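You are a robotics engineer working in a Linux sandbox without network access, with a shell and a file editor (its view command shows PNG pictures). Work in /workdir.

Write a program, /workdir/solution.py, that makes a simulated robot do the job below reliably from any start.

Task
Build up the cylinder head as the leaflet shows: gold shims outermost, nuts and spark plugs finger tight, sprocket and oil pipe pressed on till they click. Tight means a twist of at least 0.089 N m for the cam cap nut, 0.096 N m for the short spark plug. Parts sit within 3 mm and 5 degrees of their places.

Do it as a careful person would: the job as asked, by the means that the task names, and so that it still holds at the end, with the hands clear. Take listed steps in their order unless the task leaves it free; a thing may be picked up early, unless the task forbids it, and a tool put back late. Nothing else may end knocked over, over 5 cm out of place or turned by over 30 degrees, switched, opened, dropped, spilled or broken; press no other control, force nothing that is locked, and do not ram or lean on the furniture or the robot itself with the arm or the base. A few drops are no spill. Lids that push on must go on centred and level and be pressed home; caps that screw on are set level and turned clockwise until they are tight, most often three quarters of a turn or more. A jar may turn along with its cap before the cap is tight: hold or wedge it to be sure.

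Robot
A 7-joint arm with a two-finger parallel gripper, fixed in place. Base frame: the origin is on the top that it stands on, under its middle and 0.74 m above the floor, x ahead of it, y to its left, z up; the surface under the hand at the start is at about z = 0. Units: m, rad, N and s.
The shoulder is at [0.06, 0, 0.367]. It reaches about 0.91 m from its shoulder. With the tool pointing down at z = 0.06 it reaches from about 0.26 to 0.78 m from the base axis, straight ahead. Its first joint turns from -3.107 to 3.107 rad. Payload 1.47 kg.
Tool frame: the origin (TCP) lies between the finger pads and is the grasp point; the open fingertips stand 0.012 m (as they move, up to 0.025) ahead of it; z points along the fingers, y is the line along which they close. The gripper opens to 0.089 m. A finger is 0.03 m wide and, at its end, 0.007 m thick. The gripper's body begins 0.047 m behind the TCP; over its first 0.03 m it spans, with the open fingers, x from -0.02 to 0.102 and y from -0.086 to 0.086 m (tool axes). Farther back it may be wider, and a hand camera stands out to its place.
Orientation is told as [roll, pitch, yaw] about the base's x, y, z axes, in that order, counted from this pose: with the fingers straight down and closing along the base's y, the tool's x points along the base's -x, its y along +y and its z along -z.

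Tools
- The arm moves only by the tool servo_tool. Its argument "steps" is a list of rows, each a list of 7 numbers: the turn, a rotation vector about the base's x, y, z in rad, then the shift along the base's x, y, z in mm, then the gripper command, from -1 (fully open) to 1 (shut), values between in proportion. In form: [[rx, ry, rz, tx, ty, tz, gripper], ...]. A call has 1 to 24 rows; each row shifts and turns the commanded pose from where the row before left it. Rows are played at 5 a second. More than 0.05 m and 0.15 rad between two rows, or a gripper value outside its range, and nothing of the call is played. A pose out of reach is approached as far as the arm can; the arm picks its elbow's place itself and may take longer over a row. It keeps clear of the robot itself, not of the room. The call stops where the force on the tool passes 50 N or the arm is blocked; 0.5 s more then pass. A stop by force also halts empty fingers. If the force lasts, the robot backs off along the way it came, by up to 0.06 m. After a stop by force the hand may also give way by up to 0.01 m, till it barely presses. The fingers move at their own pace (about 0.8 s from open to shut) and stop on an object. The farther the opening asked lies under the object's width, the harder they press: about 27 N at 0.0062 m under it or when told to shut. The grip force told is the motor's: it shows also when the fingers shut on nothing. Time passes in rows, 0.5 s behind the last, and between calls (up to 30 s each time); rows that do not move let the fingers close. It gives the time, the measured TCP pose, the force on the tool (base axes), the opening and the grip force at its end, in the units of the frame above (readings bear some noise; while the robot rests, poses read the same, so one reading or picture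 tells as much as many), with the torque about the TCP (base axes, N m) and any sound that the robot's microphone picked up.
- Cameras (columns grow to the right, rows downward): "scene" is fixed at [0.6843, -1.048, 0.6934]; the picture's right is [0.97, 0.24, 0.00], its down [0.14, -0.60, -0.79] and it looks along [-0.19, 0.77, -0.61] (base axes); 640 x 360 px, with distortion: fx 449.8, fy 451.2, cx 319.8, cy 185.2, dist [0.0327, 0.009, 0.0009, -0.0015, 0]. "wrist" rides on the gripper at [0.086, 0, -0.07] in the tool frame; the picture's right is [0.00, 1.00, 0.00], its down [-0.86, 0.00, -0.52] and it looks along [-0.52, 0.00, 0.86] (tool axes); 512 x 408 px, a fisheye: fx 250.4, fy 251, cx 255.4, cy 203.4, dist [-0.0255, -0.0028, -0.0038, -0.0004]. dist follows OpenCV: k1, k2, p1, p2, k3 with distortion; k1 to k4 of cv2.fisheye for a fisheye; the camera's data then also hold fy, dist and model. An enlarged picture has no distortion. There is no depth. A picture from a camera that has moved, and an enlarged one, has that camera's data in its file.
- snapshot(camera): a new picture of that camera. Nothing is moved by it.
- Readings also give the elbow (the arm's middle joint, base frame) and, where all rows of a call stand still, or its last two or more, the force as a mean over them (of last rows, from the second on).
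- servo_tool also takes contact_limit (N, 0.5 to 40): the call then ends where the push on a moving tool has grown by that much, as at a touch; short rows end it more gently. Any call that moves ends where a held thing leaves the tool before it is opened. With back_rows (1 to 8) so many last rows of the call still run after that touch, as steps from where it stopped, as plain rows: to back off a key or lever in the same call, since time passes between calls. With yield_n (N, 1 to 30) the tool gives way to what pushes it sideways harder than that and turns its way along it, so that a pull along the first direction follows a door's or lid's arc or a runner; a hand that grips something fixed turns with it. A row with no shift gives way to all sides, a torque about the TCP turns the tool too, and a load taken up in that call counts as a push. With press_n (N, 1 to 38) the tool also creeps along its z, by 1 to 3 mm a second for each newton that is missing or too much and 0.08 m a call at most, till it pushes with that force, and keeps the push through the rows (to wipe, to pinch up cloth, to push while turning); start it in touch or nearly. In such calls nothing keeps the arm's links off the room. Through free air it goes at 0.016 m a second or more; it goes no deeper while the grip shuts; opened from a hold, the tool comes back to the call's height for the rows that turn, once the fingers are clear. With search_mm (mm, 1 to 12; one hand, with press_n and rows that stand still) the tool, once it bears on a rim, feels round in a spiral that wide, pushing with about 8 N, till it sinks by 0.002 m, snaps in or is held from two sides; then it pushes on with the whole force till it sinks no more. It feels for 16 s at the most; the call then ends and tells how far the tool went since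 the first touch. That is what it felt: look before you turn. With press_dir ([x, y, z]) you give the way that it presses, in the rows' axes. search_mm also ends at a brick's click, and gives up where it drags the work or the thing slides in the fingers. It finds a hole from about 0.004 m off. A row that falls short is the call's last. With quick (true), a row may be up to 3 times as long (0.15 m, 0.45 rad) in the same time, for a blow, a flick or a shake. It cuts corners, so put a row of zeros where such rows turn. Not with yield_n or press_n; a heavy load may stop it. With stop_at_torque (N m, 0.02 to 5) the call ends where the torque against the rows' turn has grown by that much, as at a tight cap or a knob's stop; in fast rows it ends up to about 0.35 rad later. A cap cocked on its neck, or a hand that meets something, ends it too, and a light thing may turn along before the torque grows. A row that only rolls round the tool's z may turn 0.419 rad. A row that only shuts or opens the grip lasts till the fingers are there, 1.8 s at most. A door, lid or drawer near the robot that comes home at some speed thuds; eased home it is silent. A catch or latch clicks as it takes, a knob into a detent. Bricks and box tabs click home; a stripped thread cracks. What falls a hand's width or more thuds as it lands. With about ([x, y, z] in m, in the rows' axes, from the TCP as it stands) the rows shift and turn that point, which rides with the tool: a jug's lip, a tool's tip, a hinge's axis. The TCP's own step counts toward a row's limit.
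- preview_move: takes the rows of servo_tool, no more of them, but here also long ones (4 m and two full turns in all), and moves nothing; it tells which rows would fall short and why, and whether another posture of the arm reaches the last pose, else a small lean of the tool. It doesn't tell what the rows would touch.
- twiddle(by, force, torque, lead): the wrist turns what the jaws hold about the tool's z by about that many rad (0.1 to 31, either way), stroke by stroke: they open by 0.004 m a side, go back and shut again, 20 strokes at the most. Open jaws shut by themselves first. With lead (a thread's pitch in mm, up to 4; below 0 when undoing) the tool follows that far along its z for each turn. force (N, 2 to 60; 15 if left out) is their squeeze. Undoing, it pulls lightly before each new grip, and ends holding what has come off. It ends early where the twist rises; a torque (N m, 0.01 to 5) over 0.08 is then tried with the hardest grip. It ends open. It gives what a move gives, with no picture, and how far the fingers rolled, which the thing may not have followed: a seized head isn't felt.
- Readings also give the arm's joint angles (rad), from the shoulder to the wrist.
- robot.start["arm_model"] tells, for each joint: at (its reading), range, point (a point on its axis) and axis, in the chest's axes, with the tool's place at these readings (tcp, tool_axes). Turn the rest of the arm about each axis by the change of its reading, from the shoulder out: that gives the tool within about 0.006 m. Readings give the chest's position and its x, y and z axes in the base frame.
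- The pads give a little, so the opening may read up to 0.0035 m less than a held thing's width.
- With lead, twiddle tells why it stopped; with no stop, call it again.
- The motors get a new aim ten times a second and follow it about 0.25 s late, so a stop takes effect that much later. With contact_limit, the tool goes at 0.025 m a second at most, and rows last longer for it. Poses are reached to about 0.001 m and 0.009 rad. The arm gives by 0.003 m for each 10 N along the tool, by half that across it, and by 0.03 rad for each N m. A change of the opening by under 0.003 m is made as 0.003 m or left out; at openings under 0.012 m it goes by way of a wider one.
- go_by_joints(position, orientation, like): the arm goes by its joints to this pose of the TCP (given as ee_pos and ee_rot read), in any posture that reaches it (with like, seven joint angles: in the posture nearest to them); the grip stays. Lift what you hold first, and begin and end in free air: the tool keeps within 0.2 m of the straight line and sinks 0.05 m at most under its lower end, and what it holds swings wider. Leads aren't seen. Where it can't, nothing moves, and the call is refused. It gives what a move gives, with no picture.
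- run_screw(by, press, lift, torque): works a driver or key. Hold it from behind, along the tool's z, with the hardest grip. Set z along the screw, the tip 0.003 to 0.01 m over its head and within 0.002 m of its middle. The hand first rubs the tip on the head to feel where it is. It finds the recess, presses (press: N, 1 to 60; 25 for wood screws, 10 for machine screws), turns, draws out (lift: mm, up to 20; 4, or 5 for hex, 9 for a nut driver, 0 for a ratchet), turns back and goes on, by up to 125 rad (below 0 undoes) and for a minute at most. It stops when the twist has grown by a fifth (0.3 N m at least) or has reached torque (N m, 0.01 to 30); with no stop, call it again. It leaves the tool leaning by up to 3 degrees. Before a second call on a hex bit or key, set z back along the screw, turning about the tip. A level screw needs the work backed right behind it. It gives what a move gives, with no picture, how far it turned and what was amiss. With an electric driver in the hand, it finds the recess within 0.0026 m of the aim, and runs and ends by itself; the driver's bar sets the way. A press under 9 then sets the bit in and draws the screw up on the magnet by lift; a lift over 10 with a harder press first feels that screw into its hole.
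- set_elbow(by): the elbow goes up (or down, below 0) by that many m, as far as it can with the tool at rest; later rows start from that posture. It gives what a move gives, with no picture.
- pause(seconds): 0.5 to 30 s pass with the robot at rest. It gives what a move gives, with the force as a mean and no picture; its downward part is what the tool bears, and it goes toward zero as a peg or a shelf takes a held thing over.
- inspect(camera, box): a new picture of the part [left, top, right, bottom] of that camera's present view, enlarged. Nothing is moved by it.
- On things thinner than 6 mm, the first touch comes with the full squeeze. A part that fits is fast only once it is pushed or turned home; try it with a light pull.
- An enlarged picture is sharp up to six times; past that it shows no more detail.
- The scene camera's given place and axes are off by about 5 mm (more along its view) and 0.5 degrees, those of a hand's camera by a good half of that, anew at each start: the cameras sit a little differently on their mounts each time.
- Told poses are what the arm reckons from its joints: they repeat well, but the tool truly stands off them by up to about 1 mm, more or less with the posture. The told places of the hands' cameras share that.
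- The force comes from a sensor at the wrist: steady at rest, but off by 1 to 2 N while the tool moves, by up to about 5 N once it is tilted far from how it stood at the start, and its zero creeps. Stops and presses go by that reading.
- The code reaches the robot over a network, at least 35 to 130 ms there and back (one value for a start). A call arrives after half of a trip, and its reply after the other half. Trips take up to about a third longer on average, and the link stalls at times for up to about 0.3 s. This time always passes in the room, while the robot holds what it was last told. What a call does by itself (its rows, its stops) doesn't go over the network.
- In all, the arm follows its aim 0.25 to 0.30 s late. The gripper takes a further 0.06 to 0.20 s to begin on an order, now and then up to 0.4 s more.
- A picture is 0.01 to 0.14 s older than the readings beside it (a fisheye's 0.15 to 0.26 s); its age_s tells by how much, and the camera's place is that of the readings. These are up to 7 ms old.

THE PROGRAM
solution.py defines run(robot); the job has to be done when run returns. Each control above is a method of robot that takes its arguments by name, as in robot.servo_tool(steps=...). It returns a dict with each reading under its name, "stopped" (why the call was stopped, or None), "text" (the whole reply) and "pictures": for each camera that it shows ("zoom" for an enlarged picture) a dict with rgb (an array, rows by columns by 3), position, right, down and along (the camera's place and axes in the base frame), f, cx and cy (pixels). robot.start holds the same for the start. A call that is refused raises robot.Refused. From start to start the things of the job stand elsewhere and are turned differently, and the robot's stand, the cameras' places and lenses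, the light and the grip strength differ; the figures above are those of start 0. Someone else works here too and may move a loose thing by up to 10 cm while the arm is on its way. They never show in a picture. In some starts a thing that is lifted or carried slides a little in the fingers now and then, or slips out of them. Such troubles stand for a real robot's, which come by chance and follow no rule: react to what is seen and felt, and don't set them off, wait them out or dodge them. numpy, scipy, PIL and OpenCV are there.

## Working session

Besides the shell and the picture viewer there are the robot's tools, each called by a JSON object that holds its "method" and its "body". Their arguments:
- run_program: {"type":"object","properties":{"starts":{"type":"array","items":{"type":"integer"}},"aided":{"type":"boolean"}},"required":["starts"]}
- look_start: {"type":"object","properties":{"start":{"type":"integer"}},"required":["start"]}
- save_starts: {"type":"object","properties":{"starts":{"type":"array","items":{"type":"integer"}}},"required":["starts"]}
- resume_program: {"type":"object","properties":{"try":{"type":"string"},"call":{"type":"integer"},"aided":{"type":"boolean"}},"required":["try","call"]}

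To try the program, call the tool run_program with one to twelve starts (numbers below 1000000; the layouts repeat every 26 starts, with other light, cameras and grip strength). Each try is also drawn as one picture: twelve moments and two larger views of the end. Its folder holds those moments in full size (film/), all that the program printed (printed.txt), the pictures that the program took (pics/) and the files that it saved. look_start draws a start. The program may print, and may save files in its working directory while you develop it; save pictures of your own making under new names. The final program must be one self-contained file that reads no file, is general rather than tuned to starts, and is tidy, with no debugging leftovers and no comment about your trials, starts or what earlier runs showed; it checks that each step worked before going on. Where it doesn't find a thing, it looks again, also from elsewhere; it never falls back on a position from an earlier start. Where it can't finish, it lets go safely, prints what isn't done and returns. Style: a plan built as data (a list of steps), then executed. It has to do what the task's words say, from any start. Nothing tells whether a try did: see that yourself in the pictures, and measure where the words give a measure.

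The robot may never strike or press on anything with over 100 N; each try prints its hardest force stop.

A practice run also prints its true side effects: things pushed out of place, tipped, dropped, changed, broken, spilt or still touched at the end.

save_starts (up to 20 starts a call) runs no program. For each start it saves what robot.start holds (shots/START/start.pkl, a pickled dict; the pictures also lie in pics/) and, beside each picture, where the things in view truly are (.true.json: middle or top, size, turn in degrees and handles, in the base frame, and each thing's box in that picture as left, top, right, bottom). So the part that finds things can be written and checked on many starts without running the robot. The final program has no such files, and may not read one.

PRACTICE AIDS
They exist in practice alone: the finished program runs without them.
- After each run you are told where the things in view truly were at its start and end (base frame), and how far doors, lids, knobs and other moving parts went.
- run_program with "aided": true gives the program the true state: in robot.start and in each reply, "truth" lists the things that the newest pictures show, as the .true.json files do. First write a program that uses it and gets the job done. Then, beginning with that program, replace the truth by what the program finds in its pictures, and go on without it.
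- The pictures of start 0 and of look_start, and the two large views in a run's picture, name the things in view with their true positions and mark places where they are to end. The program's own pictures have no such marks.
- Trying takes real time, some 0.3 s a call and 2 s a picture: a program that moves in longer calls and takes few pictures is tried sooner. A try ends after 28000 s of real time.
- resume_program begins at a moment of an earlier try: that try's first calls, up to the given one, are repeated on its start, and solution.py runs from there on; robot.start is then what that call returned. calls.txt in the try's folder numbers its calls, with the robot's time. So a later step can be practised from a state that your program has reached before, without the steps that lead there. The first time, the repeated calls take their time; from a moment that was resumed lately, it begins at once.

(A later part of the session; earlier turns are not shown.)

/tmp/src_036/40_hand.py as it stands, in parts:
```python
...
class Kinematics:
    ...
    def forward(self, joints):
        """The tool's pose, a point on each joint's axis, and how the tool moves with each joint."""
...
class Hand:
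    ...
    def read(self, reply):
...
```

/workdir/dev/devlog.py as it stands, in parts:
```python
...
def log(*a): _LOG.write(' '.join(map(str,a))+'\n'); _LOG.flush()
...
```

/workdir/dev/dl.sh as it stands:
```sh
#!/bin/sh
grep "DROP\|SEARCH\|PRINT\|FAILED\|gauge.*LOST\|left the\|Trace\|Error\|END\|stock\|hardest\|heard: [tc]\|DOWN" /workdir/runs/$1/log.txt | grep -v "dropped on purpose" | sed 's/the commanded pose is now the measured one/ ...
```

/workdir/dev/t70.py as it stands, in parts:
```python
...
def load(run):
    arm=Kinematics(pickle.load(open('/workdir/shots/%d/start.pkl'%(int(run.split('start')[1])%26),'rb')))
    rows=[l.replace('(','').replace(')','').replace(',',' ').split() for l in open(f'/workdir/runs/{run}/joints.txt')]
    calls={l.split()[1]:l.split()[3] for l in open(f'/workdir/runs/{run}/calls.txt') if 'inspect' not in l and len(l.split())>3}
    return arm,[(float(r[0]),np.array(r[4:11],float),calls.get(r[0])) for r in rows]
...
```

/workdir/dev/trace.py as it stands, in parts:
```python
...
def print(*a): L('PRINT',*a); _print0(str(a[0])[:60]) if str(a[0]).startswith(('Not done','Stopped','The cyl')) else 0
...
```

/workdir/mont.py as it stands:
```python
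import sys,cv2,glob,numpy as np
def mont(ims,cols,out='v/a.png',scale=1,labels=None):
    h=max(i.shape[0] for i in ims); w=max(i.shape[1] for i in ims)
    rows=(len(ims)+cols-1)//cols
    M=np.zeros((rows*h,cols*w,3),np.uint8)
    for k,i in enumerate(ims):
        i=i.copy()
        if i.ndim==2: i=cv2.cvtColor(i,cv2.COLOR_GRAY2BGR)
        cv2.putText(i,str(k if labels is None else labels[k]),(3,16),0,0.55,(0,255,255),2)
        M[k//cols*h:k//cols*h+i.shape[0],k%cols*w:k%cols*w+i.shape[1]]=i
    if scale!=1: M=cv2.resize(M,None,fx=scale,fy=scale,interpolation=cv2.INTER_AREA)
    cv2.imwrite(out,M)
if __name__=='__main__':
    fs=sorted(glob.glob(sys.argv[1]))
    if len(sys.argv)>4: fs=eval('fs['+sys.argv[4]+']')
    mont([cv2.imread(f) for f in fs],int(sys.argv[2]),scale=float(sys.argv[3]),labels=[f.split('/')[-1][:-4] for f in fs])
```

```bash
cd /workdir; python3 - <<'E'
import re,glob
for d in sorted(glob.glob('runs/03[0-6]_*')):
    if '036_start65' in d: continue
    try: L=open(d+'/log.txt').read().split('\n')
    except: continue
    held=None
    for i,l in enumerate(L):
        if ' grip w' in l: held=l
        if 'set down' in l or 'gauge' in l or 'slipped' in l or 'did not get' in l: held=None
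        if 'PLAN' in l or 'ASIDE' in l: plan=l; held=None
        if '  unwind' in l and (held or 'unwound' not in ' '.join(L[i+1:i+4])):
            print(d, 'HELD' if held else 'empty', plan[:50]); print('   ',l); print('   ',L[i+1][:150]); print('   ',L[i+2][:150])
E
```

```text
runs/031_start0 HELD  942.9 PLAN oil pipe at (0, 35) (250.0,97.5,47.2)z
     954.9   unwind 1.94 0.27 -1.90 2.82 0.56 0.48 1.09
     962.3   unwound 0.06 -0.07 -0.14 2.07 -0.01 1.15 1.49 7.4s
     965.0   seat 0.61/0.69 slid (-3.1,-0.1,-0.9) dhand(0.0,0.0,0.0) (-0.2,0.0,-0.0) head 0.60 (0.4,-0.7,0.5) off (-1.0,0.6,20.6) 
runs/031_start1 HELD  470.7 PLAN blue shim at (22, 0) (-164.0,-26.4,25.
     506.1   unwind 1.62 0.57 -1.72 2.62 -0.14 0.43 1.43
     511.1   unwound -0.33 -0.07 -0.01 2.07 -0.00 1.15 1.03 5.0s
     517.1 SEARCH blue shim False (-34.0,-7.8,155.3)z1.00 pics 94 0.04/0.57(42.0,-17.1,72.5) 0.03/0.55(44.0,31.3,76.7) 0.03/0.99(77.7,-0.4,83.5)  TRUE-est
runs/031_start1 HELD 1089.6 PLAN nut at (50, 23) (-165.0,-96.7,21.4)z1.
    1115.3   unwind 1.54 0.55 -2.27 2.31 0.55 1.02 -0.43
    1120.5   unwound -0.51 -0.07 -0.07 2.07 -0.01 1.15 0.00 5.2s
    1129.3   set down 0.90/0.89/0.89/0.26/0.89/0.90/0.73/0.89
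runs/031_start3 HELD  136.1 PLAN tappet at (-22, 0) (-19.1,-147.2,12.0)
     173.9   unwind 1.59 0.77 -1.63 2.62 0.31 0.45 1.11
     179.5   unwound -0.33 -0.07 -0.02 2.07 0.00 1.15 1.03 5.6s
     185.3 SEARCH tappet True (-22.2,1.8,82.3)z0.98 pics 35 0.31/0.78(-22.1,1.7,82.3) 0.24/0.69(-22.2,1.8,82.3) 0.22/0.63(-22.5,2.4,80.9)  TRUE-est(-0.6,-
runs/031_start3 HELD  305.2 PLAN tappet at (78, 0) (-167.5,-78.0,26.9)z
     356.9   unwind 1.98 -0.96 -2.60 1.19 -0.27 1.27 0.90
     363.5   unwound -0.76 -0.08 -0.01 2.08 -0.00 1.14 0.81 6.6s
     366.7 examine tappet True (-175.9,-51.6,28.4)z-0.00 moved (0.3,-0.7,-0.1) ev 67 66 24 16 53 65 es 58/0.74 56/0.73 -15/0.34 -27/0.32 40/0.63 123/0.77 
runs/031_start3 HELD 1126.8 PLAN oil pipe at (0, 35) (250.0,97.5,47.2)z
    1137.1   unwind 1.82 0.46 -1.73 2.80 0.86 0.61 0.89
    1144.8   unwound -0.02 -0.07 -0.06 2.07 -0.00 1.15 1.50 7.7s
    1147.7   seat 0.61/0.62 slid (0.4,0.0,-0.7) dhand(0.0,0.0,-0.0) (0.1,0.0,0.0) head 0.81 (0.7,0.2,-0.1) off (-0.8,0.6,21.3) 
runs/031_start4 HELD  214.3 PLAN tappet at (22, 0) (-82.8,94.4,27.1)z1.
     242.6   unwind 1.95 -0.78 -1.72 2.39 -0.33 0.43 -1.03
     247.0   unwound 0.44 -0.08 -0.02 2.08 0.00 1.14 -0.99 4.4s
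     249.0 SEARCH tappet False (-23.8,40.5,136.9)z1.00 pics 44 0.03/0.55(-54.0,-14.0,77.8) 0.01/0.48(-52.6,-11.4,85.6) 0.01/0.49(47.2,17.6,83.1)  TRUE-est
runs/031_start4 HELD  469.6 PLAN gold shim at (78, 0) (-211.0,-26.4,25.
     506.1   unwind 1.98 -0.67 -1.73 2.39 -0.10 0.41 -1.20
     510.5   unwound 0.41 -0.08 0.01 2.08 0.00 1.14 -0.99 4.4s
     512.5 SEARCH gold shim False (78.0,0.0,89.5)z1.00 pics 91 0.03/0.77(21.8,0.0,89.3) 0.02/0.43(-48.3,-11.2,94.0) 0.02/0.85(22.5,-0.6,87.6)  TRUE-est(0.
runs/031_start4 HELD  577.3 PLAN cap at (-50, 0) (-173.5,112.6,24.9)z1.
     641.1   unwind 2.63 0.50 -1.98 2.43 0.41 0.78 0.55
     645.8   unwound 0.65 -0.08 -0.02 2.07 -0.01 1.14 0.80 4.7s
     648.8   verify 1.01 0.97 0.92 0.64 dropped 0
runs/031_start4 HELD 1141.5 PLAN nut at (50, -23) (-258.9,33.0,20.9)z1.
    1170.0   unwind 2.07 -0.43 -1.79 2.38 0.44 0.45 -1.59
    1174.5   unwound 0.42 -0.07 0.00 2.07 0.00 1.15 -0.99 4.5s
    1176.4 SEARCH nut True (-49.6,5.4,128.2)z1.00 pics 205 0.52/0.80(-49.6,5.4,128.2) 0.52/0.80(-49.6,5.4,128.2) 0.52/0.81(-49.6,5.3,128.2)  TRUE-est(0.2,
runs/032_start17 HELD 1390.5 PLAN plug at (-50, -64) (415.6,-32.8,10.0)z
    1409.2   unwind 2.18 -0.56 -2.36 3.05 0.02 -0.68 2.27
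    1416.2   unwound 0.11 -0.07 0.00 2.07 0.00 1.15 2.50 7.0s
    1419.7   seat 0.54/0.61 slid (1.6,0.0,0.7) dhand(-0.0,-0.0,-0.0) (-0.0,0.0,-0.0) head 0.84 (1.2,0.3,-0.1) off (-0.8,-0.5,26.1) 
runs/032_start6 HELD  260.6 PLAN blue shim at (-22, 0) (-258.0,-26.4,25
     274.4   unwind -0.86 0.24 0.95 2.71 -0.61 0.35 0.40
     282.2    said ['heard: thud', 'stopped: the held thing left the tool; the commanded pose is now the measured one'] at (-264.8,-105.3,213.3) F (-0.1,0
     282.2 PRINT blue shim at (-22, 0): it slipped out of the fingers
runs/032_start6 HELD  490.6 PLAN gold shim at (78, 0) (-211.0,-26.4,25.
     505.2   unwind 2.34 -0.33 -2.14 2.65 -0.77 0.41 0.64
     510.2   unwound 0.33 -0.07 0.02 2.07 0.00 1.15 0.09 5.0s
     513.5   seat 0.91/0.93 slid (-0.0,-0.0,-0.0) dhand(-0.0,-0.0,-0.0) (0.0,-0.0,-0.0) head 0.70 (-0.5,-0.6,-0.2) off (-0.1,-0.3,14.6)  TRUE-est(0.6,0.8,
runs/033_start10 HELD  416.6 PLAN camshaft at (0, 0) (17.1,131.5,74.8)z-
     432.6   unwind 1.86 -0.18 -1.80 2.62 -0.37 0.50 -1.97
     438.1   unwound 0.13 -0.07 -0.02 2.07 -0.00 1.15 -2.24 5.5s
     440.6   seat 0.51/0.50 slid (-0.0,-0.1,-0.4) dhand(-0.0,-0.1,-0.0) (-0.0,0.0,-0.0) head 0.71 (0.4,0.0,0.0) off (-0.2,0.4,25.4)  TRUE-est(0.4,0.8,0.4)
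runs/033_start10 HELD 1597.3 PLAN plug at (-50, -64) (217.4,194.5,10.5)z
    1627.0   unwind 0.27 0.28 -0.19 2.84 1.18 0.95 2.81
    1651.8   unwound 0.76 -0.08 0.01 2.08 0.01 1.14 -1.50 24.8s
    1662.2    said ['stopped in row 7: TOUCH'] at (-161.4,113.2,46.3) F (0.5,0.4,0.4) w11.2
runs/033_start11 HELD  518.2 PLAN cap at (50, 0) (-340.7,134.0,20.6)z0.9
     528.5   unwind 1.66 -0.44 -2.04 2.69 -0.37 0.58 -0.63
     535.0   unwound -0.07 -0.07 -0.02 2.08 0.00 1.14 -0.71 6.5s
     539.2   seat 0.85/0.86 slid (0.1,-0.0,-0.1) dhand(0.0,-0.0,0.0) (-0.0,-0.0,0.0) head 0.72 (-0.5,0.2,-0.2) off (-0.6,-1.8,37.9)  TRUE-est(1.0,-0.6,0.8
runs/033_start11 HELD 1732.0 PLAN plug at (50, -64) (-422.5,-30.1,10.4)z
    1742.7   unwind -0.47 0.46 -0.01 2.68 2.60 1.07 -2.84
    1751.0   unwound -0.29 -0.07 0.03 2.07 0.00 1.15 -0.17 8.3s
    1754.9   seat 0.53/0.62 slid (-0.3,-0.1,0.2) dhand(-0.0,-0.0,-0.0) (-0.0,0.0,0.0) head 0.57 (-1.1,0.3,-0.4) off (0.2,-1.3,24.7) 
runs/033_start20 HELD  123.5 PLAN tappet at (22, 0) (-218.8,145.1,26.7)z
     138.7   unwind 1.69 0.48 -1.67 2.94 1.11 0.54 -0.82
     149.3   unwound -0.27 -0.07 -0.03 2.07 0.00 1.15 -0.07 10.6s
     152.0   seat 0.72/0.76 slid (-0.2,-0.0,0.3) dhand(0.1,-0.0,0.1) (0.0,-0.0,-0.0) head 0.78 (0.3,0.1,-0.3) off (-0.8,-0.6,28.7)  TRUE-est(0.2,1.2,0.6) 
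runs/033_start9 HELD  166.8 PLAN tappet at (78, 0) (-130.3,59.5,26.6)z1
     178.6   unwind 1.68 0.28 -0.96 2.64 0.62 0.41 -0.14
     192.9   unwound 0.60 -0.08 0.01 2.08 0.00 1.14 0.32 14.3s
     196.5   seat 0.82/0.84 slid (0.1,-0.0,-0.1) dhand(0.1,-0.0,0.0) (-0.0,-0.0,0.0) head 0.66 (-0.1,-0.5,-0.0) off (0.3,0.0,27.7)  TRUE-est(-0.5,-0.3,0.4
runs/033_start9 HELD 1493.1 PLAN plug at (50, -64) (-419.5,-16.9,10.3)z
    1514.0   unwind 0.22 0.25 -0.41 2.66 2.54 0.32 0.47
    1521.8   unwound -0.27 -0.07 0.01 2.07 0.00 1.15 2.50 7.8s
    1533.3   seat 0.60/0.61 slid (0.1,0.1,0.0) dhand(-0.0,0.0,-0.0) (0.0,0.0,0.0) head 0.79 (-0.7,-1.4,0.1) off (0.8,0.2,25.9) 
runs/034_start14 HELD 1668.6 PLAN plug at (50, -64) (-418.9,-1.6,10.0)z0
    1681.0   unwind 0.07 0.48 -0.34 2.64 2.81 1.03 -2.96
    1689.4   unwound -0.17 -0.08 -0.04 2.08 -0.00 1.14 -0.21 8.4s
    1693.2   seat 0.59/0.63 slid (-0.1,0.0,-0.4) dhand(0.0,0.0,0.0) (0.0,0.0,-0.0) head 0.78 (-0.9,0.8,-0.2) off (0.4,-1.1,24.7) 
runs/034_start18 HELD 1313.9 PLAN oil pipe at (0, 35) (250.0,97.5,47.2)z
    1324.2   unwind 1.78 0.58 -2.04 3.00 0.94 0.65 0.40
    1332.9   unwound -0.51 -0.07 -0.04 2.07 -0.00 1.15 1.02 8.7s
    1336.3   seat 0.58/0.64 slid (0.2,-0.0,-0.2) dhand(0.0,-0.3,0.0) (0.6,0.0,-0.0) head 0.74 (0.4,0.1,0.4) off (-0.6,-1.3,22.3) 
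runs/034_start18 HELD 1600.2 PLAN plug at (50, -64) (414.8,-32.6,10.4)z0
    1616.4   unwind 0.11 0.15 -0.02 2.77 2.44 0.34 0.29
    1622.2   unwound 0.07 -0.07 0.03 2.07 0.00 1.15 2.50 5.8s
    1625.3   seat 0.63/0.71 slid (0.0,-0.1,-0.1) dhand(-0.0,-0.0,-0.0) (-0.0,0.0,-0.0) head 0.84 (0.8,-0.3,-0.2) off (0.3,0.6,25.2) 
runs/034_start23 HELD 1287.4 PLAN plug at (-50, -64) (263.9,-125.3,22.3)
    1298.1   unwind -0.21 1.42 0.61 0.79 0.01 0.60 -1.09
    1314.5   unwound 0.01 -0.07 0.11 2.07 0.01 1.14 -0.74 16.4s
    1323.9   set down 0.74/0.79/0.73/0.60/0.80/0.70/0.66/0.66
runs/034_start24 HELD  472.1 PLAN cap at (-50, 0) (36.9,95.3,24.7)z1.00 
     495.1   unwind -2.55 -0.54 2.19 2.46 0.94 0.55 2.17
     500.5   unwound -0.48 -0.08 0.00 2.07 -0.01 1.15 2.51 5.4s
     504.6   seat 0.88/0.88 slid (-0.2,-0.0,0.2) dhand(-0.0,-0.0,0.0) (0.0,0.0,-0.0) head 0.81 (0.1,0.5,-0.1) off (-1.2,-0.7,38.6)  TRUE-est(0.1,-0.4,-0.1
runs/034_start24 HELD  518.1 PLAN cap at (50, 0) (-283.3,-133.4,17.9)z0.
     536.8   unwind -2.64 0.41 2.30 2.26 -0.41 0.95 0.32
     542.9   unwound -0.45 -0.07 0.01 2.07 0.00 1.15 0.00 6.1s
     551.9   set down 0.97/0.97/0.97/0.75/0.97/0.97/0.94/0.62
runs/034_start25 HELD 1590.8 PLAN plug at (50, -64) (-419.1,-31.8,12.4)z
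    1607.2   unwind 0.03 0.28 -0.22 2.58 2.53 0.25 0.45
    1613.4   unwound -0.29 -0.07 0.04 2.07 0.00 1.15 2.50 6.2s
    1623.9   seat 0.49/0.64 slid (-2.4,0.1,2.7) dhand(-2.4,0.1,2.8) (0.0,-0.6,0.0) head 0.86 (-0.7,-1.1,-0.1) off (1.5,1.8,21.6) 
runs/035_start0 HELD   38.1 PLAN camshaft at (0, 0) (19.0,131.6,75.1)z0
     357.9   unwind 1.90 -0.55 -2.17 1.67 -0.57 1.42 -0.35
     394.1   unwound -0.50 -0.08 -0.04 2.08 -0.01 1.14 -0.76 36.2s
     415.8   verify 0.04 -0.00 -0.06 0.25 0.16 0.27 0.17 0.71 0.49 0.66 0.34 0.20 0.69 0.58 0.62 0.56 0.57 0.34 dropped 0
runs/035_start1 HELD   39.1 PLAN camshaft at (0, 0) (19.0,131.6,75.1)z0
     258.6   unwind 0.84 -0.41 -1.97 1.96 -0.15 1.04 -1.56
     263.3   unwound -1.10 -0.08 -0.05 2.08 -0.00 1.14 -1.63 4.7s
     269.5   verify 0.04 -0.03 0.06 0.40 0.37 0.25 0.07 1.05 0.86 0.87 0.80 0.63 1.01 0.30 0.93 0.61 0.35 0.77 0.37 dropped 0
runs/035_start1 HELD   39.1 PLAN camshaft at (0, 0) (19.0,131.6,75.1)z0
     398.6   unwind 1.22 -0.65 -1.74 1.88 -0.89 1.38 2.28
     403.3   unwound -0.84 -0.07 -0.04 2.07 -0.01 1.15 1.64 4.7s
     409.3   verify 0.07 0.01 0.06 0.28 0.30 0.28 0.29 1.06 0.81 0.94 0.69 0.69 0.70 0.39 1.01 0.35 0.41 0.79 0.52 dropped 0
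runs/035_start1 HELD   39.1 PLAN camshaft at (0, 0) (19.0,131.6,75.1)z0
     409.3   unwind -0.54 0.70 0.01 1.19 -0.27 1.29 1.76
     442.2   unwound -0.64 -0.08 0.02 2.08 0.00 1.14 1.60 32.9s
     442.2 examine camshaft None (-348.2,345.3,26.0)z-0.15 moved (0.0,0.0,0.0) ev  es   TRUE-est(360.0,-214.6,51.0) t93
runs/035_start1 HELD   39.1 PLAN camshaft at (0, 0) (19.0,131.6,75.1)z0
     442.2   unwind -0.64 -0.08 0.02 2.08 0.00 1.14 1.60
     451.9   unwound -0.64 -0.08 0.02 2.08 0.00 1.14 1.60 9.7s
     451.9 examine camshaft None (-348.2,345.3,26.0)z-0.15 moved (0.0,0.0,0.0) ev  es   TRUE-est(360.0,-214.6,51.0) t93
runs/035_start1 HELD   39.1 PLAN camshaft at (0, 0) (19.0,131.6,75.1)z0
     451.9   unwind -0.64 -0.08 0.02 2.08 0.00 1.14 1.60
     461.8   unwound -0.64 -0.08 0.02 2.08 0.00 1.14 1.60 9.9s
     461.8 examine camshaft None (-348.2,345.3,26.0)z-0.15 moved (0.0,0.0,0.0) ev  es   TRUE-est(360.0,-214.6,51.0) t93
runs/035_start1 HELD   39.1 PLAN camshaft at (0, 0) (19.0,131.6,75.1)z0
     461.8   unwind -0.64 -0.08 0.02 2.08 0.00 1.14 1.60
     472.0   unwound -0.64 -0.08 0.02 2.08 0.00 1.14 1.60 10.2s
     472.0 examine camshaft None (-348.2,345.3,26.0)z-0.15 moved (0.0,0.0,0.0) ev  es   TRUE-est(360.0,-214.6,51.0) t93
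runs/035_start1 HELD   39.1 PLAN camshaft at (0, 0) (19.0,131.6,75.1)z0
     472.0   unwind -0.64 -0.08 0.02 2.08 0.00 1.14 1.60
     483.0   unwound -0.64 -0.08 0.02 2.08 0.00 1.14 1.60 11.0s
     483.0 examine camshaft None (-348.2,345.3,26.0)z-0.15 moved (0.0,0.0,0.0) ev  es   TRUE-est(360.0,-214.6,51.0) t93
runs/035_start1 HELD   39.1 PLAN camshaft at (0, 0) (19.0,131.6,75.1)z0
     483.0   unwind -0.64 -0.08 0.02 2.08 0.00 1.14 1.60
     492.7   unwound -0.64 -0.08 0.02 2.08 0.00 1.14 1.60 9.7s
     492.7 examine camshaft None (-348.2,345.3,26.0)z-0.15 moved (0.0,0.0,0.0) ev  es   TRUE-est(360.0,-214.6,51.0) t93
runs/035_start16 HELD   41.4 PLAN camshaft at (0, 0) (19.0,131.6,75.1)z0
     161.9   unwind 2.16 -0.34 -1.34 2.32 -0.53 0.70 0.39
     169.9   unwound 0.75 -0.08 0.02 2.08 0.00 1.14 0.00 8.0s
     188.1   verify 0.03 -0.03 0.00 0.48 0.53 0.46 0.46 0.88 0.78 0.84 0.84 0.88 0.72 0.74 0.67 0.30 0.53 0.45 0.27 dropped 0
runs/035_start19 HELD   37.7 PLAN camshaft at (0, 0) (19.0,131.6,75.1)z0
     131.9   unwind 2.81 0.51 -1.80 2.33 0.45 0.80 0.51
     136.5   unwound 1.02 -0.07 -0.01 2.07 -0.00 1.15 0.80 4.6s
     139.6   verify 0.69 0.55 0.26 0.87 0.72 0.39 0.46 dropped 0
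runs/036_start53 HELD  313.1 PLAN camshaft at (0, 0) (19.0,131.6,75.1)z0
     325.6   unwind 0.41 0.20 -1.16 2.57 0.37 0.52 0.51
     334.7   unwound -0.74 -0.08 -0.05 2.08 -0.00 1.14 0.78 9.1s
     336.9   seat 0.66/0.68 slid (-0.0,0.1,0.6) dhand(0.0,0.0,0.0) (0.0,-0.0,0.0) head 0.71 (0.1,0.5,-0.1) off (-0.7,-0.1,24.6)  TRUE-est(-0.5,-0.2,0.4) t
runs/036_start71 HELD  316.8 PLAN cap at (-50, 0) (-214.4,82.0,24.1)z1.0
     328.8   unwind 2.38 -0.36 -2.04 2.74 -0.96 0.39 -0.11
     333.9   unwound 0.56 -0.07 -0.02 2.07 0.00 1.15 -0.80 5.1s
     335.7   seat 0.96/0.96 slid (0.1,-0.0,-0.1) dhand(-0.0,-0.0,-0.0) (-0.0,-0.0,0.0) head 0.83 (0.3,-0.3,0.0) off (-1.1,0.9,37.3)  TRUE-est(-0.3,0.0,0.1
runs/036_start73 HELD 1267.6 PLAN plug at (-50, -64) (-418.6,-29.4,8.9)z
    1279.8   unwind -0.12 0.36 -0.22 2.49 2.48 0.46 -2.76
    1286.5   unwound -0.27 -0.08 -0.05 2.07 -0.01 1.15 -0.34 6.7s
    1289.6   seat 0.66/0.73 slid (-0.8,-0.0,0.7) dhand(0.1,-0.0,0.1) (0.0,-0.0,-0.0) head 0.62 (0.0,0.0,-1.1) off (2.2,2.4,26.1) 
```

```bash
cd /workdir/dev; cat lib.py | head -30; python3 - <<'E'
from lib import *
import pickle
arm=Kinematics(pickle.load(open('/workdir/shots/13/start.pkl','rb')))
def path(a,b,tag):
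    Ts=[arm.forward(q)[0] for q in np.linspace(a,b,9)]
    P=np.array([T[:3,3] for T in Ts]); dev=np.linalg.norm(P-np.linspace(P[0],P[-1],9),axis=1).max()
    print(tag,'tilt',[int(np.degrees(np.arccos(-T[2,2]))) for T in Ts],'dev %.0f'%dev,'z',[int(p[2]) for p in P])
path([0.18,0.58,-1.36,1.64,-2.49,-1.29,2.58],[-0.1,0.38,-0.93,1.77,-1.67,-0.49,1.75],'ok')
path([-0.1,0.38,-0.93,1.77,-1.67,-0.49,1.75],[-0.42,0.14,-0.46,1.93,-0.83,0.33,0.86],'no')
path([0.2,0.62,-1.42,1.65,-2.45,-1.31,2.56],[-0.11,0.38,-0.94,1.8,-1.49,-0.37,1.6],'ok')
path([-0.11,0.38,-0.94,1.8,-1.49,-0.37,1.6],[-0.35,0.2,-0.57,1.9,-0.98,0.16,1.02],'no')
path([-0.03,0.45,-1.06,1.74,-1.86,-0.7,1.95],[-0.27,0.27,-0.7,1.86,-1.23,-0.08,1.28],'no')
path([-0.03,0.45,-1.06,1.74,-1.86,-0.7,1.95],[-0.49,0.1,-0.35,1.97,-0.62,0.53,0.64],'no')
path([-0.03,0.45,-1.06,1.74,-1.86,-0.7,1.95],[-0.72,-0.08,0,2.07,0,1.14,0],'no')
path([2.18,-0.56,-2.36,3.05,0.02,-0.68,2.27],[0.11,-0.07,0.00,2.07,0.00,1.15,2.50],'plug ok')
path([1.86,-0.18,-1.80,2.62,-0.37,0.50,-1.97],[0.13,-0.07,-0.02,2.07,-0.00,1.15,-2.24],'cam ok')
path([0.41,0.20,-1.16,2.57,0.37,0.52,0.51],[-0.74,-0.08,-0.05,2.08,-0.00,1.14,0.78],'cam ok')
E
```

```text
import glob,sys,pickle
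sys.path.insert(0,'/workdir')
from mont import mont
for _f in sorted(glob.glob('/workdir/src/[1-8]*.py')): exec(compile(open(_f).read(),_f,'exec'))
np.set_printoptions(precision=2,suppress=True,linewidth=170)
def over(view,items,s=1,crop=None,gamma=.8,screens=()):
    im=(255*(view.rgb[:,:,::-1]/255.)**gamma).astype(np.uint8); o=np.zeros(2)
    if crop is not None:
        c=view.project(np.array(crop[0])); h=crop[1]*view.scale_at(np.array(crop[0])); o=c-h; s=crop[2]/(2*h)
        im=cv2.warpAffine(im,np.array([[s,0,-o[0]*s],[0,s,-o[1]*s]]),(crop[2],crop[2]),flags=cv2.INTER_CUBIC)
    elif s!=1: im=cv2.warpAffine(im,np.array([[s,0,0],[0,s,0.]]),tuple(int(v) for v in view.size*s),flags=cv2.INTER_CUBIC)
    for k,(shape,T) in enumerate(items):
        for q in outline(shape,T,view,screens)[1]: cv2.circle(im,tuple(np.round((q-o)*s*8).astype(int)),7,(0,0,255) if k%2==0 else (255,0,255),-1,cv2.LINE_AA,3)
    return im
def show(T): return 'p%s z%s x%s'%(T[:3,3].round(1),T[:3,2].round(2),T[:3,0].round(2))
def survey(s,run='*'):
    d=pickle.load(open(sorted(glob.glob(f'/workdir/runs/{run}_start{s}/survey.pkl'))[-1],'rb'))
    d['views']=[]
    for p in d['pics']:
        p['rgb']=cv2.imdecode(p['rgb'],1); v=View(p,d['mounting']); v.tag=p['tag']; v.tool=v.told@inv(CAMERA); d['views'].append(v)
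    return d
import json
def rawview(run,n,mounting=np.eye(4)):
    f=sorted(glob.glob(f'/workdir/runs/{run}/pics/*zoom.png'))[n-1]; p=json.load(open(f[:-3]+'json')); p['rgb']=cv2.imread(f)[:,:,::-1]
    v=View(p,mounting); v.tool=v.told@inv(CAMERA); return v
class FakeHand: pass
_states={}
def replay(run,n):
    """view n of a traced run and the bench as it was then"""
    if run not in _states:
ok tilt [7, 14, 22, 29, 36, 43, 48, 53, 57] dev 41 z [358, 350, 349, 352, 360, 371, 384, 399, 414]
no tilt [57, 60, 62, 63, 63, 62, 59, 56, 51] dev 45 z [414, 428, 439, 448, 453, 454, 451, 444, 435]
ok tilt [7, 16, 24, 33, 40, 47, 53, 58, 61] dev 54 z [358, 349, 348, 354, 365, 379, 395, 411, 425]
no tilt [61, 62, 63, 63, 63, 62, 61, 59, 57] dev 17 z [425, 432, 437, 441, 444, 446, 446, 445, 442]
no tilt [48, 52, 55, 58, 60, 61, 62, 63, 62] dev 25 z [379, 390, 401, 411, 421, 429, 436, 441, 443]
no tilt [48, 55, 60, 62, 62, 60, 55, 48, 40] dev 92 z [379, 400, 420, 435, 443, 442, 434, 418, 399]
no tilt [48, 58, 63, 62, 56, 45, 31, 16, 0] dev 189 z [379, 412, 438, 448, 440, 416, 387, 362, 348]
plug ok tilt [28, 33, 35, 34, 31, 25, 17, 9, 0] dev 119 z [79, 120, 172, 225, 272, 306, 326, 337, 343]
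cam ok tilt [0, 1, 2, 3, 3, 3, 2, 1, 0] dev 37 z [143, 172, 203, 232, 259, 284, 306, 325, 343]
cam ok tilt [0, 2, 4, 6, 6, 6, 5, 2, 0] dev 42 z [142, 152, 167, 188, 213, 243, 274, 309, 344]
```

```bash
cd /workdir; awk '$1>1240' runs/036_start56/log.txt | cut -c1-230 | head -90
```

```text
1240.5   seat 0.68/0.68 slid (0.1,0.0,-0.1) dhand(0.0,-0.1,-0.0) (0.2,0.0,-0.0) head 0.73 (-0.0,-0.0,0.1) off (0.1,-0.3,21.3) 
1242.0   seat 0.67/0.70 slid (0.3,0.0,-0.3) dhand(0.0,-0.0,0.0) (0.1,0.0,-0.0) head 0.76 (-0.1,-0.1,-0.0) off (0.4,-0.6,10.6) 
1246.2    said ['stopped in row 9: TOUCH'] at (-5.5,35.7,133.9) F (-0.5,0.6,1.1) w12.9
1246.2   push True gap 0.4 aside 0.2 F (-0.5,0.6,1.1)
1248.3   gauge views 1 best 0.74 head 0.89 gap 0.9 aside 0.2 
1253.5    said ['stopped in row 5: TOUCH'] at (-0.6,35.3,149.0) F (-0.6,0.5,0.9) w0.0
1254.6    said ['stopped in row 2: TOUCH'] at (-0.5,34.9,149.0) F (-0.9,0.6,0.8) w0.0
1262.9    said ['heard: snap'] at (-0.2,34.2,147.0) F (-8.7,10.1,30.3) w0.0
1266.3   click True tool (-1.1,35.8,147.4)
1267.4   gauge views 1 best 0.77 head 0.93 gap 0.8 aside 0.1 
1275.5 examine plug True (258.8,-116.8,25.4)z0.00 moved (0.1,-0.1,-0.7) ev 96 -1 100 62 35 81 es 125/0.69 -8/0.38 143/0.73 129/0.70 75/0.58 135/0.71 
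1275.5 ASIDE plug at (-50, -64) (258.8,-116.8,25.4)z0.00 c4.6 w13 27/0 to (-426.2,97.1,36.8)
1275.5 PLAN plug at (-50, -64) (258.8,-116.8,25.4)z0.00 DOWN c4.6 w13 27/0 o51 > 17/0 o53 at (-426.2,97.1,36.8) 14s
1292.4   track True 0.75 len327 moved (0.5,-1.2,0.0) 
1297.2    said ['stopped in row 1: the held thing left the tool; the commanded pose is now the measured one'] at (229.3,-125.9,49.3) F (-1.2,-0.2,0.3) w0.0
1297.2 PRINT plug at (-50, -64): it slipped out of the fingers
1300.6    said ['heard: thud, thud'] at (164.4,87.4,173.5) F (-0.1,0.9,-0.4) w0.0
1304.2 examine plug True (164.5,92.4,25.6)z-0.02 moved (0.6,0.7,0.9) ev 80 103 109 106 44 50 es 109/0.64 133/0.70 119/0.66 138/0.71 29/0.46 46/0.50 
1304.2 ASIDE plug at (-50, -64) (164.5,92.4,25.6)z-0.02 c1.2 w12 -1/0 to (-425.7,-75.9,30.0)
1304.2 PLAN plug at (-50, -64) (164.5,92.4,25.6)z-0.02 DOWN c1.2 w12 -1/0 o22 > 0/0 o22 at (-425.7,-75.9,30.0) 8s
1316.7   track True 0.56 len335 moved (0.1,-0.1,-0.0) 
1321.3   grip w12.0 0.60 dhand(0.3,-0.0,0.0) (0.0,0.3,0.1) 
1327.5    said ['heard: thud', 'stopped in row 20: the held thing left the tool; the commanded pose is now the measured one'] at (-425.6,-76.9,123.6) F (-0.4,0.4,0.1) w0.0
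1327.5   set down 
1327.5 PRINT plug at (-50, -64): it slipped out of the fingers
1335.0   verify  dropped 0
1335.0 stock plug(-465,-3,10 z-0.0) shims ['g', 'b', 'g', 'b'] 2s
1344.0 examine plug True (-465.6,-3.2,9.5)z-0.03 moved (-0.2,0.3,-0.9) ev 161 159 161 156 97 120 es 114/0.65 112/0.64 113/0.64 125/0.68 28/0.46 50/0.52 
1344.0 PLAN plug at (-50, -64) (-465.6,-3.2,9.5)z-0.03 seat c2.0 w10 -31/0 o20 > 59/0 o20 at (-71.2,-64.0,119.7) 1s
1348.5   track True 0.64 len310 moved (-0.1,1.3,0.0) 
1353.1   grip w10.8 0.60 dhand(0.2,0.4,-0.1) (-0.0,-0.0,-0.1) 
1359.7   seat 0.59/0.78 slid (1.6,0.1,0.2) dhand(1.6,0.1,0.2) (-0.0,5.4,-0.0) head 0.85 (-0.5,0.1,-0.2) off (-0.2,-0.7,27.3) 
1361.2   seat 0.70/0.70 slid (-0.0,-0.0,0.0) dhand(-0.0,-0.0,-0.0) (-0.0,-0.0,-0.0) head 0.86 (0.1,-0.0,-0.2) off (-0.6,-0.7,14.3) 
1362.7   seat 0.71/0.73 slid (0.0,-0.0,-0.0) dhand(0.0,-0.0,0.0) (-0.0,0.0,-0.0) head 0.82 (-0.5,-0.2,-0.3) off (0.5,0.8,14.1) 
1364.2   seat 0.74/0.75 slid (-0.0,0.0,0.0) dhand(0.0,0.0,0.0) (-0.0,0.0,-0.0) head 0.84 (-0.2,-0.0,-0.2) off (-0.5,-1.0,13.9) 
1366.9    said ['stopped in row 3: TOUCH'] at (-68.9,-63.1,125.9) F (0.1,0.1,-0.7) w10.8
1368.0    said ['stopped in row 3: TOUCH'] at (-68.7,-63.1,125.8) F (0.4,0.2,0.0) w10.8
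1368.0   push False gap 11.3 aside 1.5 F (0.4,0.2,0.0)
1370.9   seat 0.59/0.67 slid (-1.5,-0.0,-1.1) dhand(0.0,-0.0,0.0) (0.0,-0.0,0.0) head 0.77 (-0.4,-0.2,-0.3) off (-1.2,-0.0,24.5) 
1372.4   seat 0.59/0.67 slid (0.2,-0.0,0.0) dhand(0.0,-0.0,0.0) (0.0,-0.0,-0.0) head 0.84 (-0.1,0.1,-0.2) off (-0.2,1.1,14.9) 
1375.1    said ['stopped in row 3: TOUCH'] at (-69.3,-62.2,125.9) F (0.1,-0.3,-1.0) w10.8
1376.2    said ['stopped in row 2: TOUCH'] at (-69.0,-62.3,125.7) F (0.3,-0.0,-0.6) w10.8
1376.2   push False gap 11.1 aside 1.6 F (0.3,-0.0,-0.6)
1379.2   seat 0.45/0.70 slid (0.2,-0.0,-0.4) dhand(-0.0,-0.0,-0.0) (0.0,-0.0,-0.0) head 0.84 (-0.1,0.1,-0.2) off (-0.7,0.0,25.7) 
1380.8   seat 0.46/0.70 slid (0.2,-0.0,-0.1) dhand(-0.0,-0.0,-0.0) (0.0,-0.0,0.0) head 0.83 (0.2,-0.2,-0.2) off (-0.7,-1.2,14.4) 
1383.6    said ['stopped in row 4: TOUCH'] at (-68.9,-65.1,126.0) F (0.3,-0.0,-0.8) w10.8
1384.7    said ['stopped in row 3: TOUCH'] at (-68.7,-65.3,126.0) F (0.1,-0.3,-0.7) w10.8
1384.7   push False gap 11.5 aside 1.7 F (0.1,-0.3,-0.7)
1387.7   seat 0.46/0.71 slid (0.1,-0.0,-0.3) dhand(-0.0,0.0,-0.0) (0.0,0.0,0.0) head 0.84 (-0.4,-0.2,-0.2) off (-0.2,0.5,25.0) 
1389.1   seat 0.47/0.63 slid (-2.5,-0.1,1.5) dhand(-2.5,-0.1,1.4) (-0.0,-0.7,-0.0) head 0.85 (0.1,-0.2,-0.2) off (0.7,0.5,11.2) 
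1392.2    said ['stopped in row 4: TOUCH'] at (-68.3,-64.1,125.5) F (0.1,-0.5,-0.9) w10.8
1392.2   push True gap 8.3 aside 1.6 F (0.1,-0.5,-0.9)
1414.7 SEARCH plug True (-3.5,-50.4,70.0)z-0.01 pics 166 0.12/0.60(-3.5,-50.4,70.0) 0.12/0.60(-3.5,-50.4,70.0) 0.12/0.60(-3.5,-50.4,70.0)  41s
1414.7   gauge views 0 best 0.60 head 0.73/0.87/0.86/0.85/0.69/0.80/0.82 LOST
1414.7 PRINT plug at (-50, -64): it is not on its seat
1414.7 ASIDE plug at (-50, -64) (-3.5,-50.4,70.0)z-0.01 c3.1 w74 4/0 to (-425.2,-26.0,24.2)
1414.7 PLAN plug at (-50, -64) (-3.5,-50.4,70.0)z-0.01 DOWN c3.1 w74 4/0 o84 > 4/0 o84 at (-425.2,-26.0,24.2) 28s
1451.3   track True 0.78 len262 moved (-0.2,-0.2,0.0) 
1456.2   grip w74.4 0.76 dhand(0.5,-0.2,0.0) (-0.2,-0.0,-0.2) 
1470.6   set down 0.70/0.73/0.71/0.21/0.73/0.73/0.26/0.67
1470.6 ASIDE plug at (-50, -64) (259.3,-118.0,25.4)z-0.00 c4.4 w74 43/0 to (150.2,126.2,40.1)
1470.6 PLAN plug at (-50, -64) (259.3,-118.0,25.4)z-0.00 DOWN c4.4 w74 43/0 o82 > -1/0 o84 at (150.2,126.2,40.1) 12s
1491.4    said ['out of reach, approached as far as the arm can: row 1'] at (44.9,-90.3,142.5) F (-1.8,-1.2,2.1) w82.5
1495.2    said ['out of reach, approached as far as the arm can: row 1'] at (259.6,-117.7,114.1) F (-2.3,-1.6,2.3) w82.5
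1496.3   route [14, 7, 1] 0.82 0.85 -1.00 2.16 1.18 0.72 -0.72 pred 1.01 1.38 -0.32 0.82 -0.51 0.47 1.24 is 1.03 1.39 -0.38 0.82 -0.41 0.45 1.19 room 45
1496.3   track False 0.02 len330 moved (0.9,-1.7,0.0) 
1504.8 examine plug False (259.3,-118.0,25.4)z-0.00 moved (0.0,0.0,0.0) ev -188 -120 -114 -123 -139 -124 es -163/0.02 -113/0.01 -142/0.08 -111/0.02 -122/0.02 -147/0.06 
1514.3   verify  dropped 0
1514.3 stock plug(-428,-38,10 z0.0) shims ['g', 'b', 'g', 'b'] 2s
1514.3 PRINT plug at (-50, -64): it is not as it was
1524.5 examine plug True (-429.5,-39.0,9.5)z-0.01 moved (0.4,-1.1,-0.9) ev 163 163 166 169 153 97 es 115/0.66 111/0.65 117/0.66 118/0.66 100/0.63 10/0.42 
1524.5 PLAN plug at (-50, -64) (-429.5,-39.0,9.5)z-0.01 seat c1.9 w12 60/0 o22 > -29/0 o22 at (-31.5,-64.0,115.5) 1s
1531.2   track True 0.67 len351 moved (0.5,0.0,-0.0) 
1535.8   grip w11.1 0.60 dhand(-0.2,-0.6,-0.2) (0.1,-0.0,0.0) 
1542.7   seat 0.54/0.62 slid (-0.5,0.0,0.4) dhand(0.0,-0.0,0.0) (0.0,0.0,-0.0) head 0.95 (-0.4,-0.1,0.0) off (0.9,-0.1,26.3) 
1544.2   seat 0.52/0.58 slid (-1.1,0.1,1.0) dhand(-0.0,0.0,0.0) (0.0,0.0,-0.0) head 0.90 (0.2,0.0,-0.2) off (-0.8,-0.8,14.0) 
1545.9   seat 0.54/0.59 slid (-0.9,0.1,0.7) dhand(0.0,-0.0,0.0) (0.0,-0.0,-0.0) head 0.93 (-0.0,0.2,-0.0) off (0.3,0.4,13.7) 
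1549.0    said ['stopped in row 4: TOUCH'] at (-33.5,-64.2,113.0) F (-0.4,0.8,2.0) w11.1
1549.0   push True gap 5.3 aside 0.9 F (-0.4,0.8,2.0)
1551.3   gauge views 1 best 0.61 head 0.95 gap 5.7 aside 0.1 
1551.3 PLAN plug at (-50, -64) (-50.1,-64.0,90.7)z1.00 seat c0.3 w12 0/0 o22 > 0/0 o22 at (-50.0,-64.0,123.4) 2s
1557.7   track True 0.63 len293 moved (0.2,-0.3,-0.0) 
1562.3   grip w11.1 0.58 dhand(-0.5,-0.0,0.0) (0.2,-0.2,-0.1) 
1563.6    said ['stopped in row 1: TOUCH'] at (-49.2,-64.4,120.2) F (-0.5,0.9,0.5) w11.1
1563.6   push True gap 5.7 aside 0.5 F (-0.5,0.9,0.5)
1565.0    said ['stopped in row 4: TOUCH'] at (-49.2,-64.4,120.2) F (-0.6,0.9,0.7) w11.1
1626.5    said ['fingers rolled: 18.85', 'strokes: 7'] at (-49.6,-64.4,117.2) F (-0.7,0.8,0.3) w18.0
1670.9    said ['fingers rolled: 6.423', 'strokes: 5', 'stopped: the twist at the wrist rose to the torque asked for'] at (-49.9,-63.8,117.0) F (-0.9,0.8,0.7) w17.7
1672.0   gauge views 1 best 0.69 head 0.82 gap 0.3 aside 0.0 
1695.1   verify  dropped 0
```

```bash
cd /workdir; dev/dl.sh 036_start71 260 | head -40;  awk '$1>380 && $1<420' runs/036_start71/log.txt | cut -c1-230; echo ...; awk '$1>650 && $1<720' runs/036_start71/log.txt | cut -c1-230
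```

```text
  38.2 stock cap(-331,191,19 z1.0) cap(-214,82,24 z1.0) tapp(-147,150,26 z1.0) tapp(-168,-147,11 z1.0) nut(-59,-126,21 z1.0) nut(-339,33,21 z1.0) plug(102,-140,16 z0.3) tapp(-130,90,26 z1.0) nut(-290,83,21 z1.0) plug(165,-79,25 z0.0) tapp(-99,-120,26 z1.0) nut
 398.5    said ['stopped in row 6: the held thing left the tool; '] at (-50.4,-23.7,169.3) F (-0.5,0.4,-0.8) w0.0
 398.5 PRINT nut at (-50, -23): it slipped out of the fingers
 399.8    said ['heard: thud, thud'] at (-50.5,-23.4,169.2) F (-0.1,0.5,-0.5) w19.9
 423.3 SEARCH nut False (-50.0,-23.0,133.5)z1.00 pics 88 0.05/0.57(-12.6,12.4,73.1) 0.04/0.53(95.9,-1.2,103.2) 0.02/0.45(-28.1,-3.5,109.4)  TRUE-est(100.9,-87.4,-111.5) t0 50s
 459.6 stock nut(-339,33,21 z1.0) plug(102,-140,16 z0.3) nut(-290,83,21 z1.0) plug(165,-79,25 z0.0) nut(51,-110,21 z1.0) shims ['g', 'b', 'g', 'b'] 1s
 480.5 stock nut(-339,33,21 z1.0) plug(102,-140,16 z0.3) nut(-290,83,21 z1.0) plug(165,-79,25 z0.0) nut(51,-110,21 z1.0) shims ['g', 'b', 'g', 'b'] 6s
 480.5   gauge views 0 best 0.91 head 0.80/0.87/0.88/0.88/0.80/0.85/0.78 LOST
 480.5 PRINT nut at (-50, -23): it is not on its seat
 670.4    said ['heard: thud', 'stopped in row 8: the held thing left the tool; '] at (-71.5,24.7,166.5) F (0.3,0.4,-0.6) w0.0
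 670.4 PRINT nut at (-50, 23): it slipped out of the fingers
 686.5 SEARCH nut False (-71.3,24.5,142.2)z1.00 pics 118 0.03/0.55(95.1,1.3,104.4) 0.02/0.52(-24.2,-1.0,107.3) 0.01/0.42(97.3,-2.9,104.5)  TRUE-est(21.2,-47.9,-17.2) t0 43s
 721.9 stock plug(102,-140,16 z0.3) plug(165,-79,25 z0.0) nut(51,-110,21 z1.0) nut(-139,28,21 z-0.0) shims ['g', 'b', 'g', 'b'] 1s
 742.1 stock plug(102,-140,16 z0.3) plug(165,-79,25 z0.0) nut(51,-110,21 z1.0) nut(-139,28,21 z-0.0) nut(242,121,21 z1.0) shims ['g', 'b', 'g', 'b'] 5s
 755.7 PLAN nut at (-50, 23) (242.3,121.6,21.5)z0.00 DOWN c8.3 w15 0/0 o25 > 0/0 o25 at (-184.8,-91.8,42.5) 4s
 778.6 stock plug(102,-140,16 z0.3) plug(165,-79,25 z0.0) nut(51,-110,21 z1.0) nut(-139,28,21 z-0.0) shims ['g', 'b', 'g', 'b'] 1s
 778.6 PRINT nut at (-50, 23): it is not as it was
 787.9 PLAN nut at (-50, 23) (50.9,-110.4,21.4)z1.00 DOWN c1.6 w13 0/0 o21 > 0/0 o23 at (-283.4,-105.8,43.0) 2s
 819.6 PLAN nut at (-50, 23) (-136.8,28.6,21.5)z1.00 DOWN c1.6 w13 -10/0 o23 > -9/0 o23 at (-420.0,-43.6,30.7) 3s
1198.5 stock plug(102,-140,16 z0.3) plug(165,-79,25 z0.0) shims ['g', 'b', 'g', 'b'] 6s
1218.7 SEARCH nut False (-0.0,0.0,6.5)z1.00 pics 175 0.06/0.54(-15.8,12.1,74.4) 0.03/0.69(100.0,-0.6,97.1) 0.03/0.50(106.9,-0.4,108.0)  TRUE-est(-50.2,22.5,118.5) t0 51s
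1269.0 stock plug(102,-140,16 z0.3) plug(165,-79,25 z0.0) nut(-140,294,6 z0.0) shims ['g', 'b', 'g', 'b'] 10s
1292.0 stock plug(102,-140,16 z0.3) plug(165,-79,25 z0.0) shims ['g', 'b', 'g', 'b'] 0s
1312.8 stock plug(102,-140,16 z0.3) plug(165,-79,25 z0.0) nut(-443,-174,6 z1.0) shims ['g', 'b', 'g', 'b'] 5s
1332.9 stock plug(102,-140,16 z0.3) plug(165,-79,25 z0.0) shims ['g', 'b', 'g', 'b'] 1s
1332.9 PRINT Stopped: no nut was found.
1334.2 PRINT Not done: nut at (50, 23); spacer at (108, 0); sprocket at (122, 0); oil pipe at (0, 35); plug at (-50, -64); plug at (50, -64)
1334.2 END real 2622s
 385.6 examine nut True (-59.9,-126.6,21.4)z1.00 moved (0.1,0.1,-0.0) ev 87 87 30 25 -2 38 es 112/0.97 112/0.97 14/0.47 9/0.45 -3/0.38 27/0.55  TRUE-est(-0.2,0.2,0.6) t0
 385.6 PLAN nut at (-50, -23) (-59.9,-126.6,21.4)z1.00 seat c0.1 w13 0/0 o23 > 0/0 o23 at (-50.0,-23.0,157.7) 1s
 390.8   track True 0.95 len126 moved (0.1,-0.4,0.0)  TRUE-est(-0.2,0.6,0.6) t0
 395.4   grip w12.9 0.99 dhand(-0.5,-0.0,-0.0) (0.0,0.0,0.0)  TRUE-est(-0.3,0.6,0.5) t0
 398.5    said ['stopped in row 6: the held thing left the tool; the commanded pose is now the measured one'] at (-50.4,-23.7,169.3) F (-0.5,0.4,-0.8) w0.0
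 398.5 PRINT nut at (-50, -23): it slipped out of the fingers
 399.8    said ['heard: thud, thud'] at (-50.5,-23.4,169.2) F (-0.1,0.5,-0.5) w19.9
...
 650.2   gauge views 1 best 0.93 head 0.91 gap -0.1 aside 0.1  TRUE-est(-0.2,-0.4,-0.4) t0
 656.4 examine nut True (-339.2,33.2,21.2)z1.00 moved (0.1,-0.1,-0.3) ev 73 67 22 18 17 -2 es 106/0.95 106/0.94 16/0.48 -14/0.32 -2/0.39 -6/0.37  TRUE-est(-0.0,0.1,0.8) t0
 656.4 PLAN nut at (-50, 23) (-339.2,33.2,21.2)z1.00 seat c0.1 w13 0/0 o23 > 0/0 o23 at (-50.0,23.0,157.7) 0s
 662.2   track True 0.99 len126 moved (-0.4,0.0,0.0)  TRUE-est(0.4,0.1,0.8) t0
 666.8   grip w12.9 0.95 dhand(-0.2,0.0,-0.0) (-0.0,0.0,0.0)  TRUE-est(0.3,-0.2,0.7) t0
 670.4    said ['heard: thud', 'stopped in row 8: the held thing left the tool; the commanded pose is now the measured one'] at (-71.5,24.7,166.5) F (0.3,0.4,-0.6) w0.0
 670.4 PRINT nut at (-50, 23): it slipped out of the fingers
 682.5    said ['out of reach, approached as far as the arm can: row 1'] at (-115.6,-11.2,229.5) F (-0.4,0.1,-0.3) w19.9
 683.5   route [11, 1] 1.44 0.01 -0.20 2.44 -1.01 0.73 2.02 pred 1.76 0.03 -1.37 2.44 1.05 0.75 -2.04 is 1.97 -0.17 -1.55 2.47 0.83 0.60 -1.89 room 50
 686.5 SEARCH nut False (-71.3,24.5,142.2)z1.00 pics 118 0.03/0.55(95.1,1.3,104.4) 0.02/0.52(-24.2,-1.0,107.3) 0.01/0.42(97.3,-2.9,104.5)  TRUE-est(21.2,-47.9,-17.2) t0 43s
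 713.8   unwind 2.92 0.67 -2.02 2.50 0.57 0.85 0.43
 718.8   unwound 0.83 -0.07 0.04 2.07 0.00 1.15 0.81 5.0s
```

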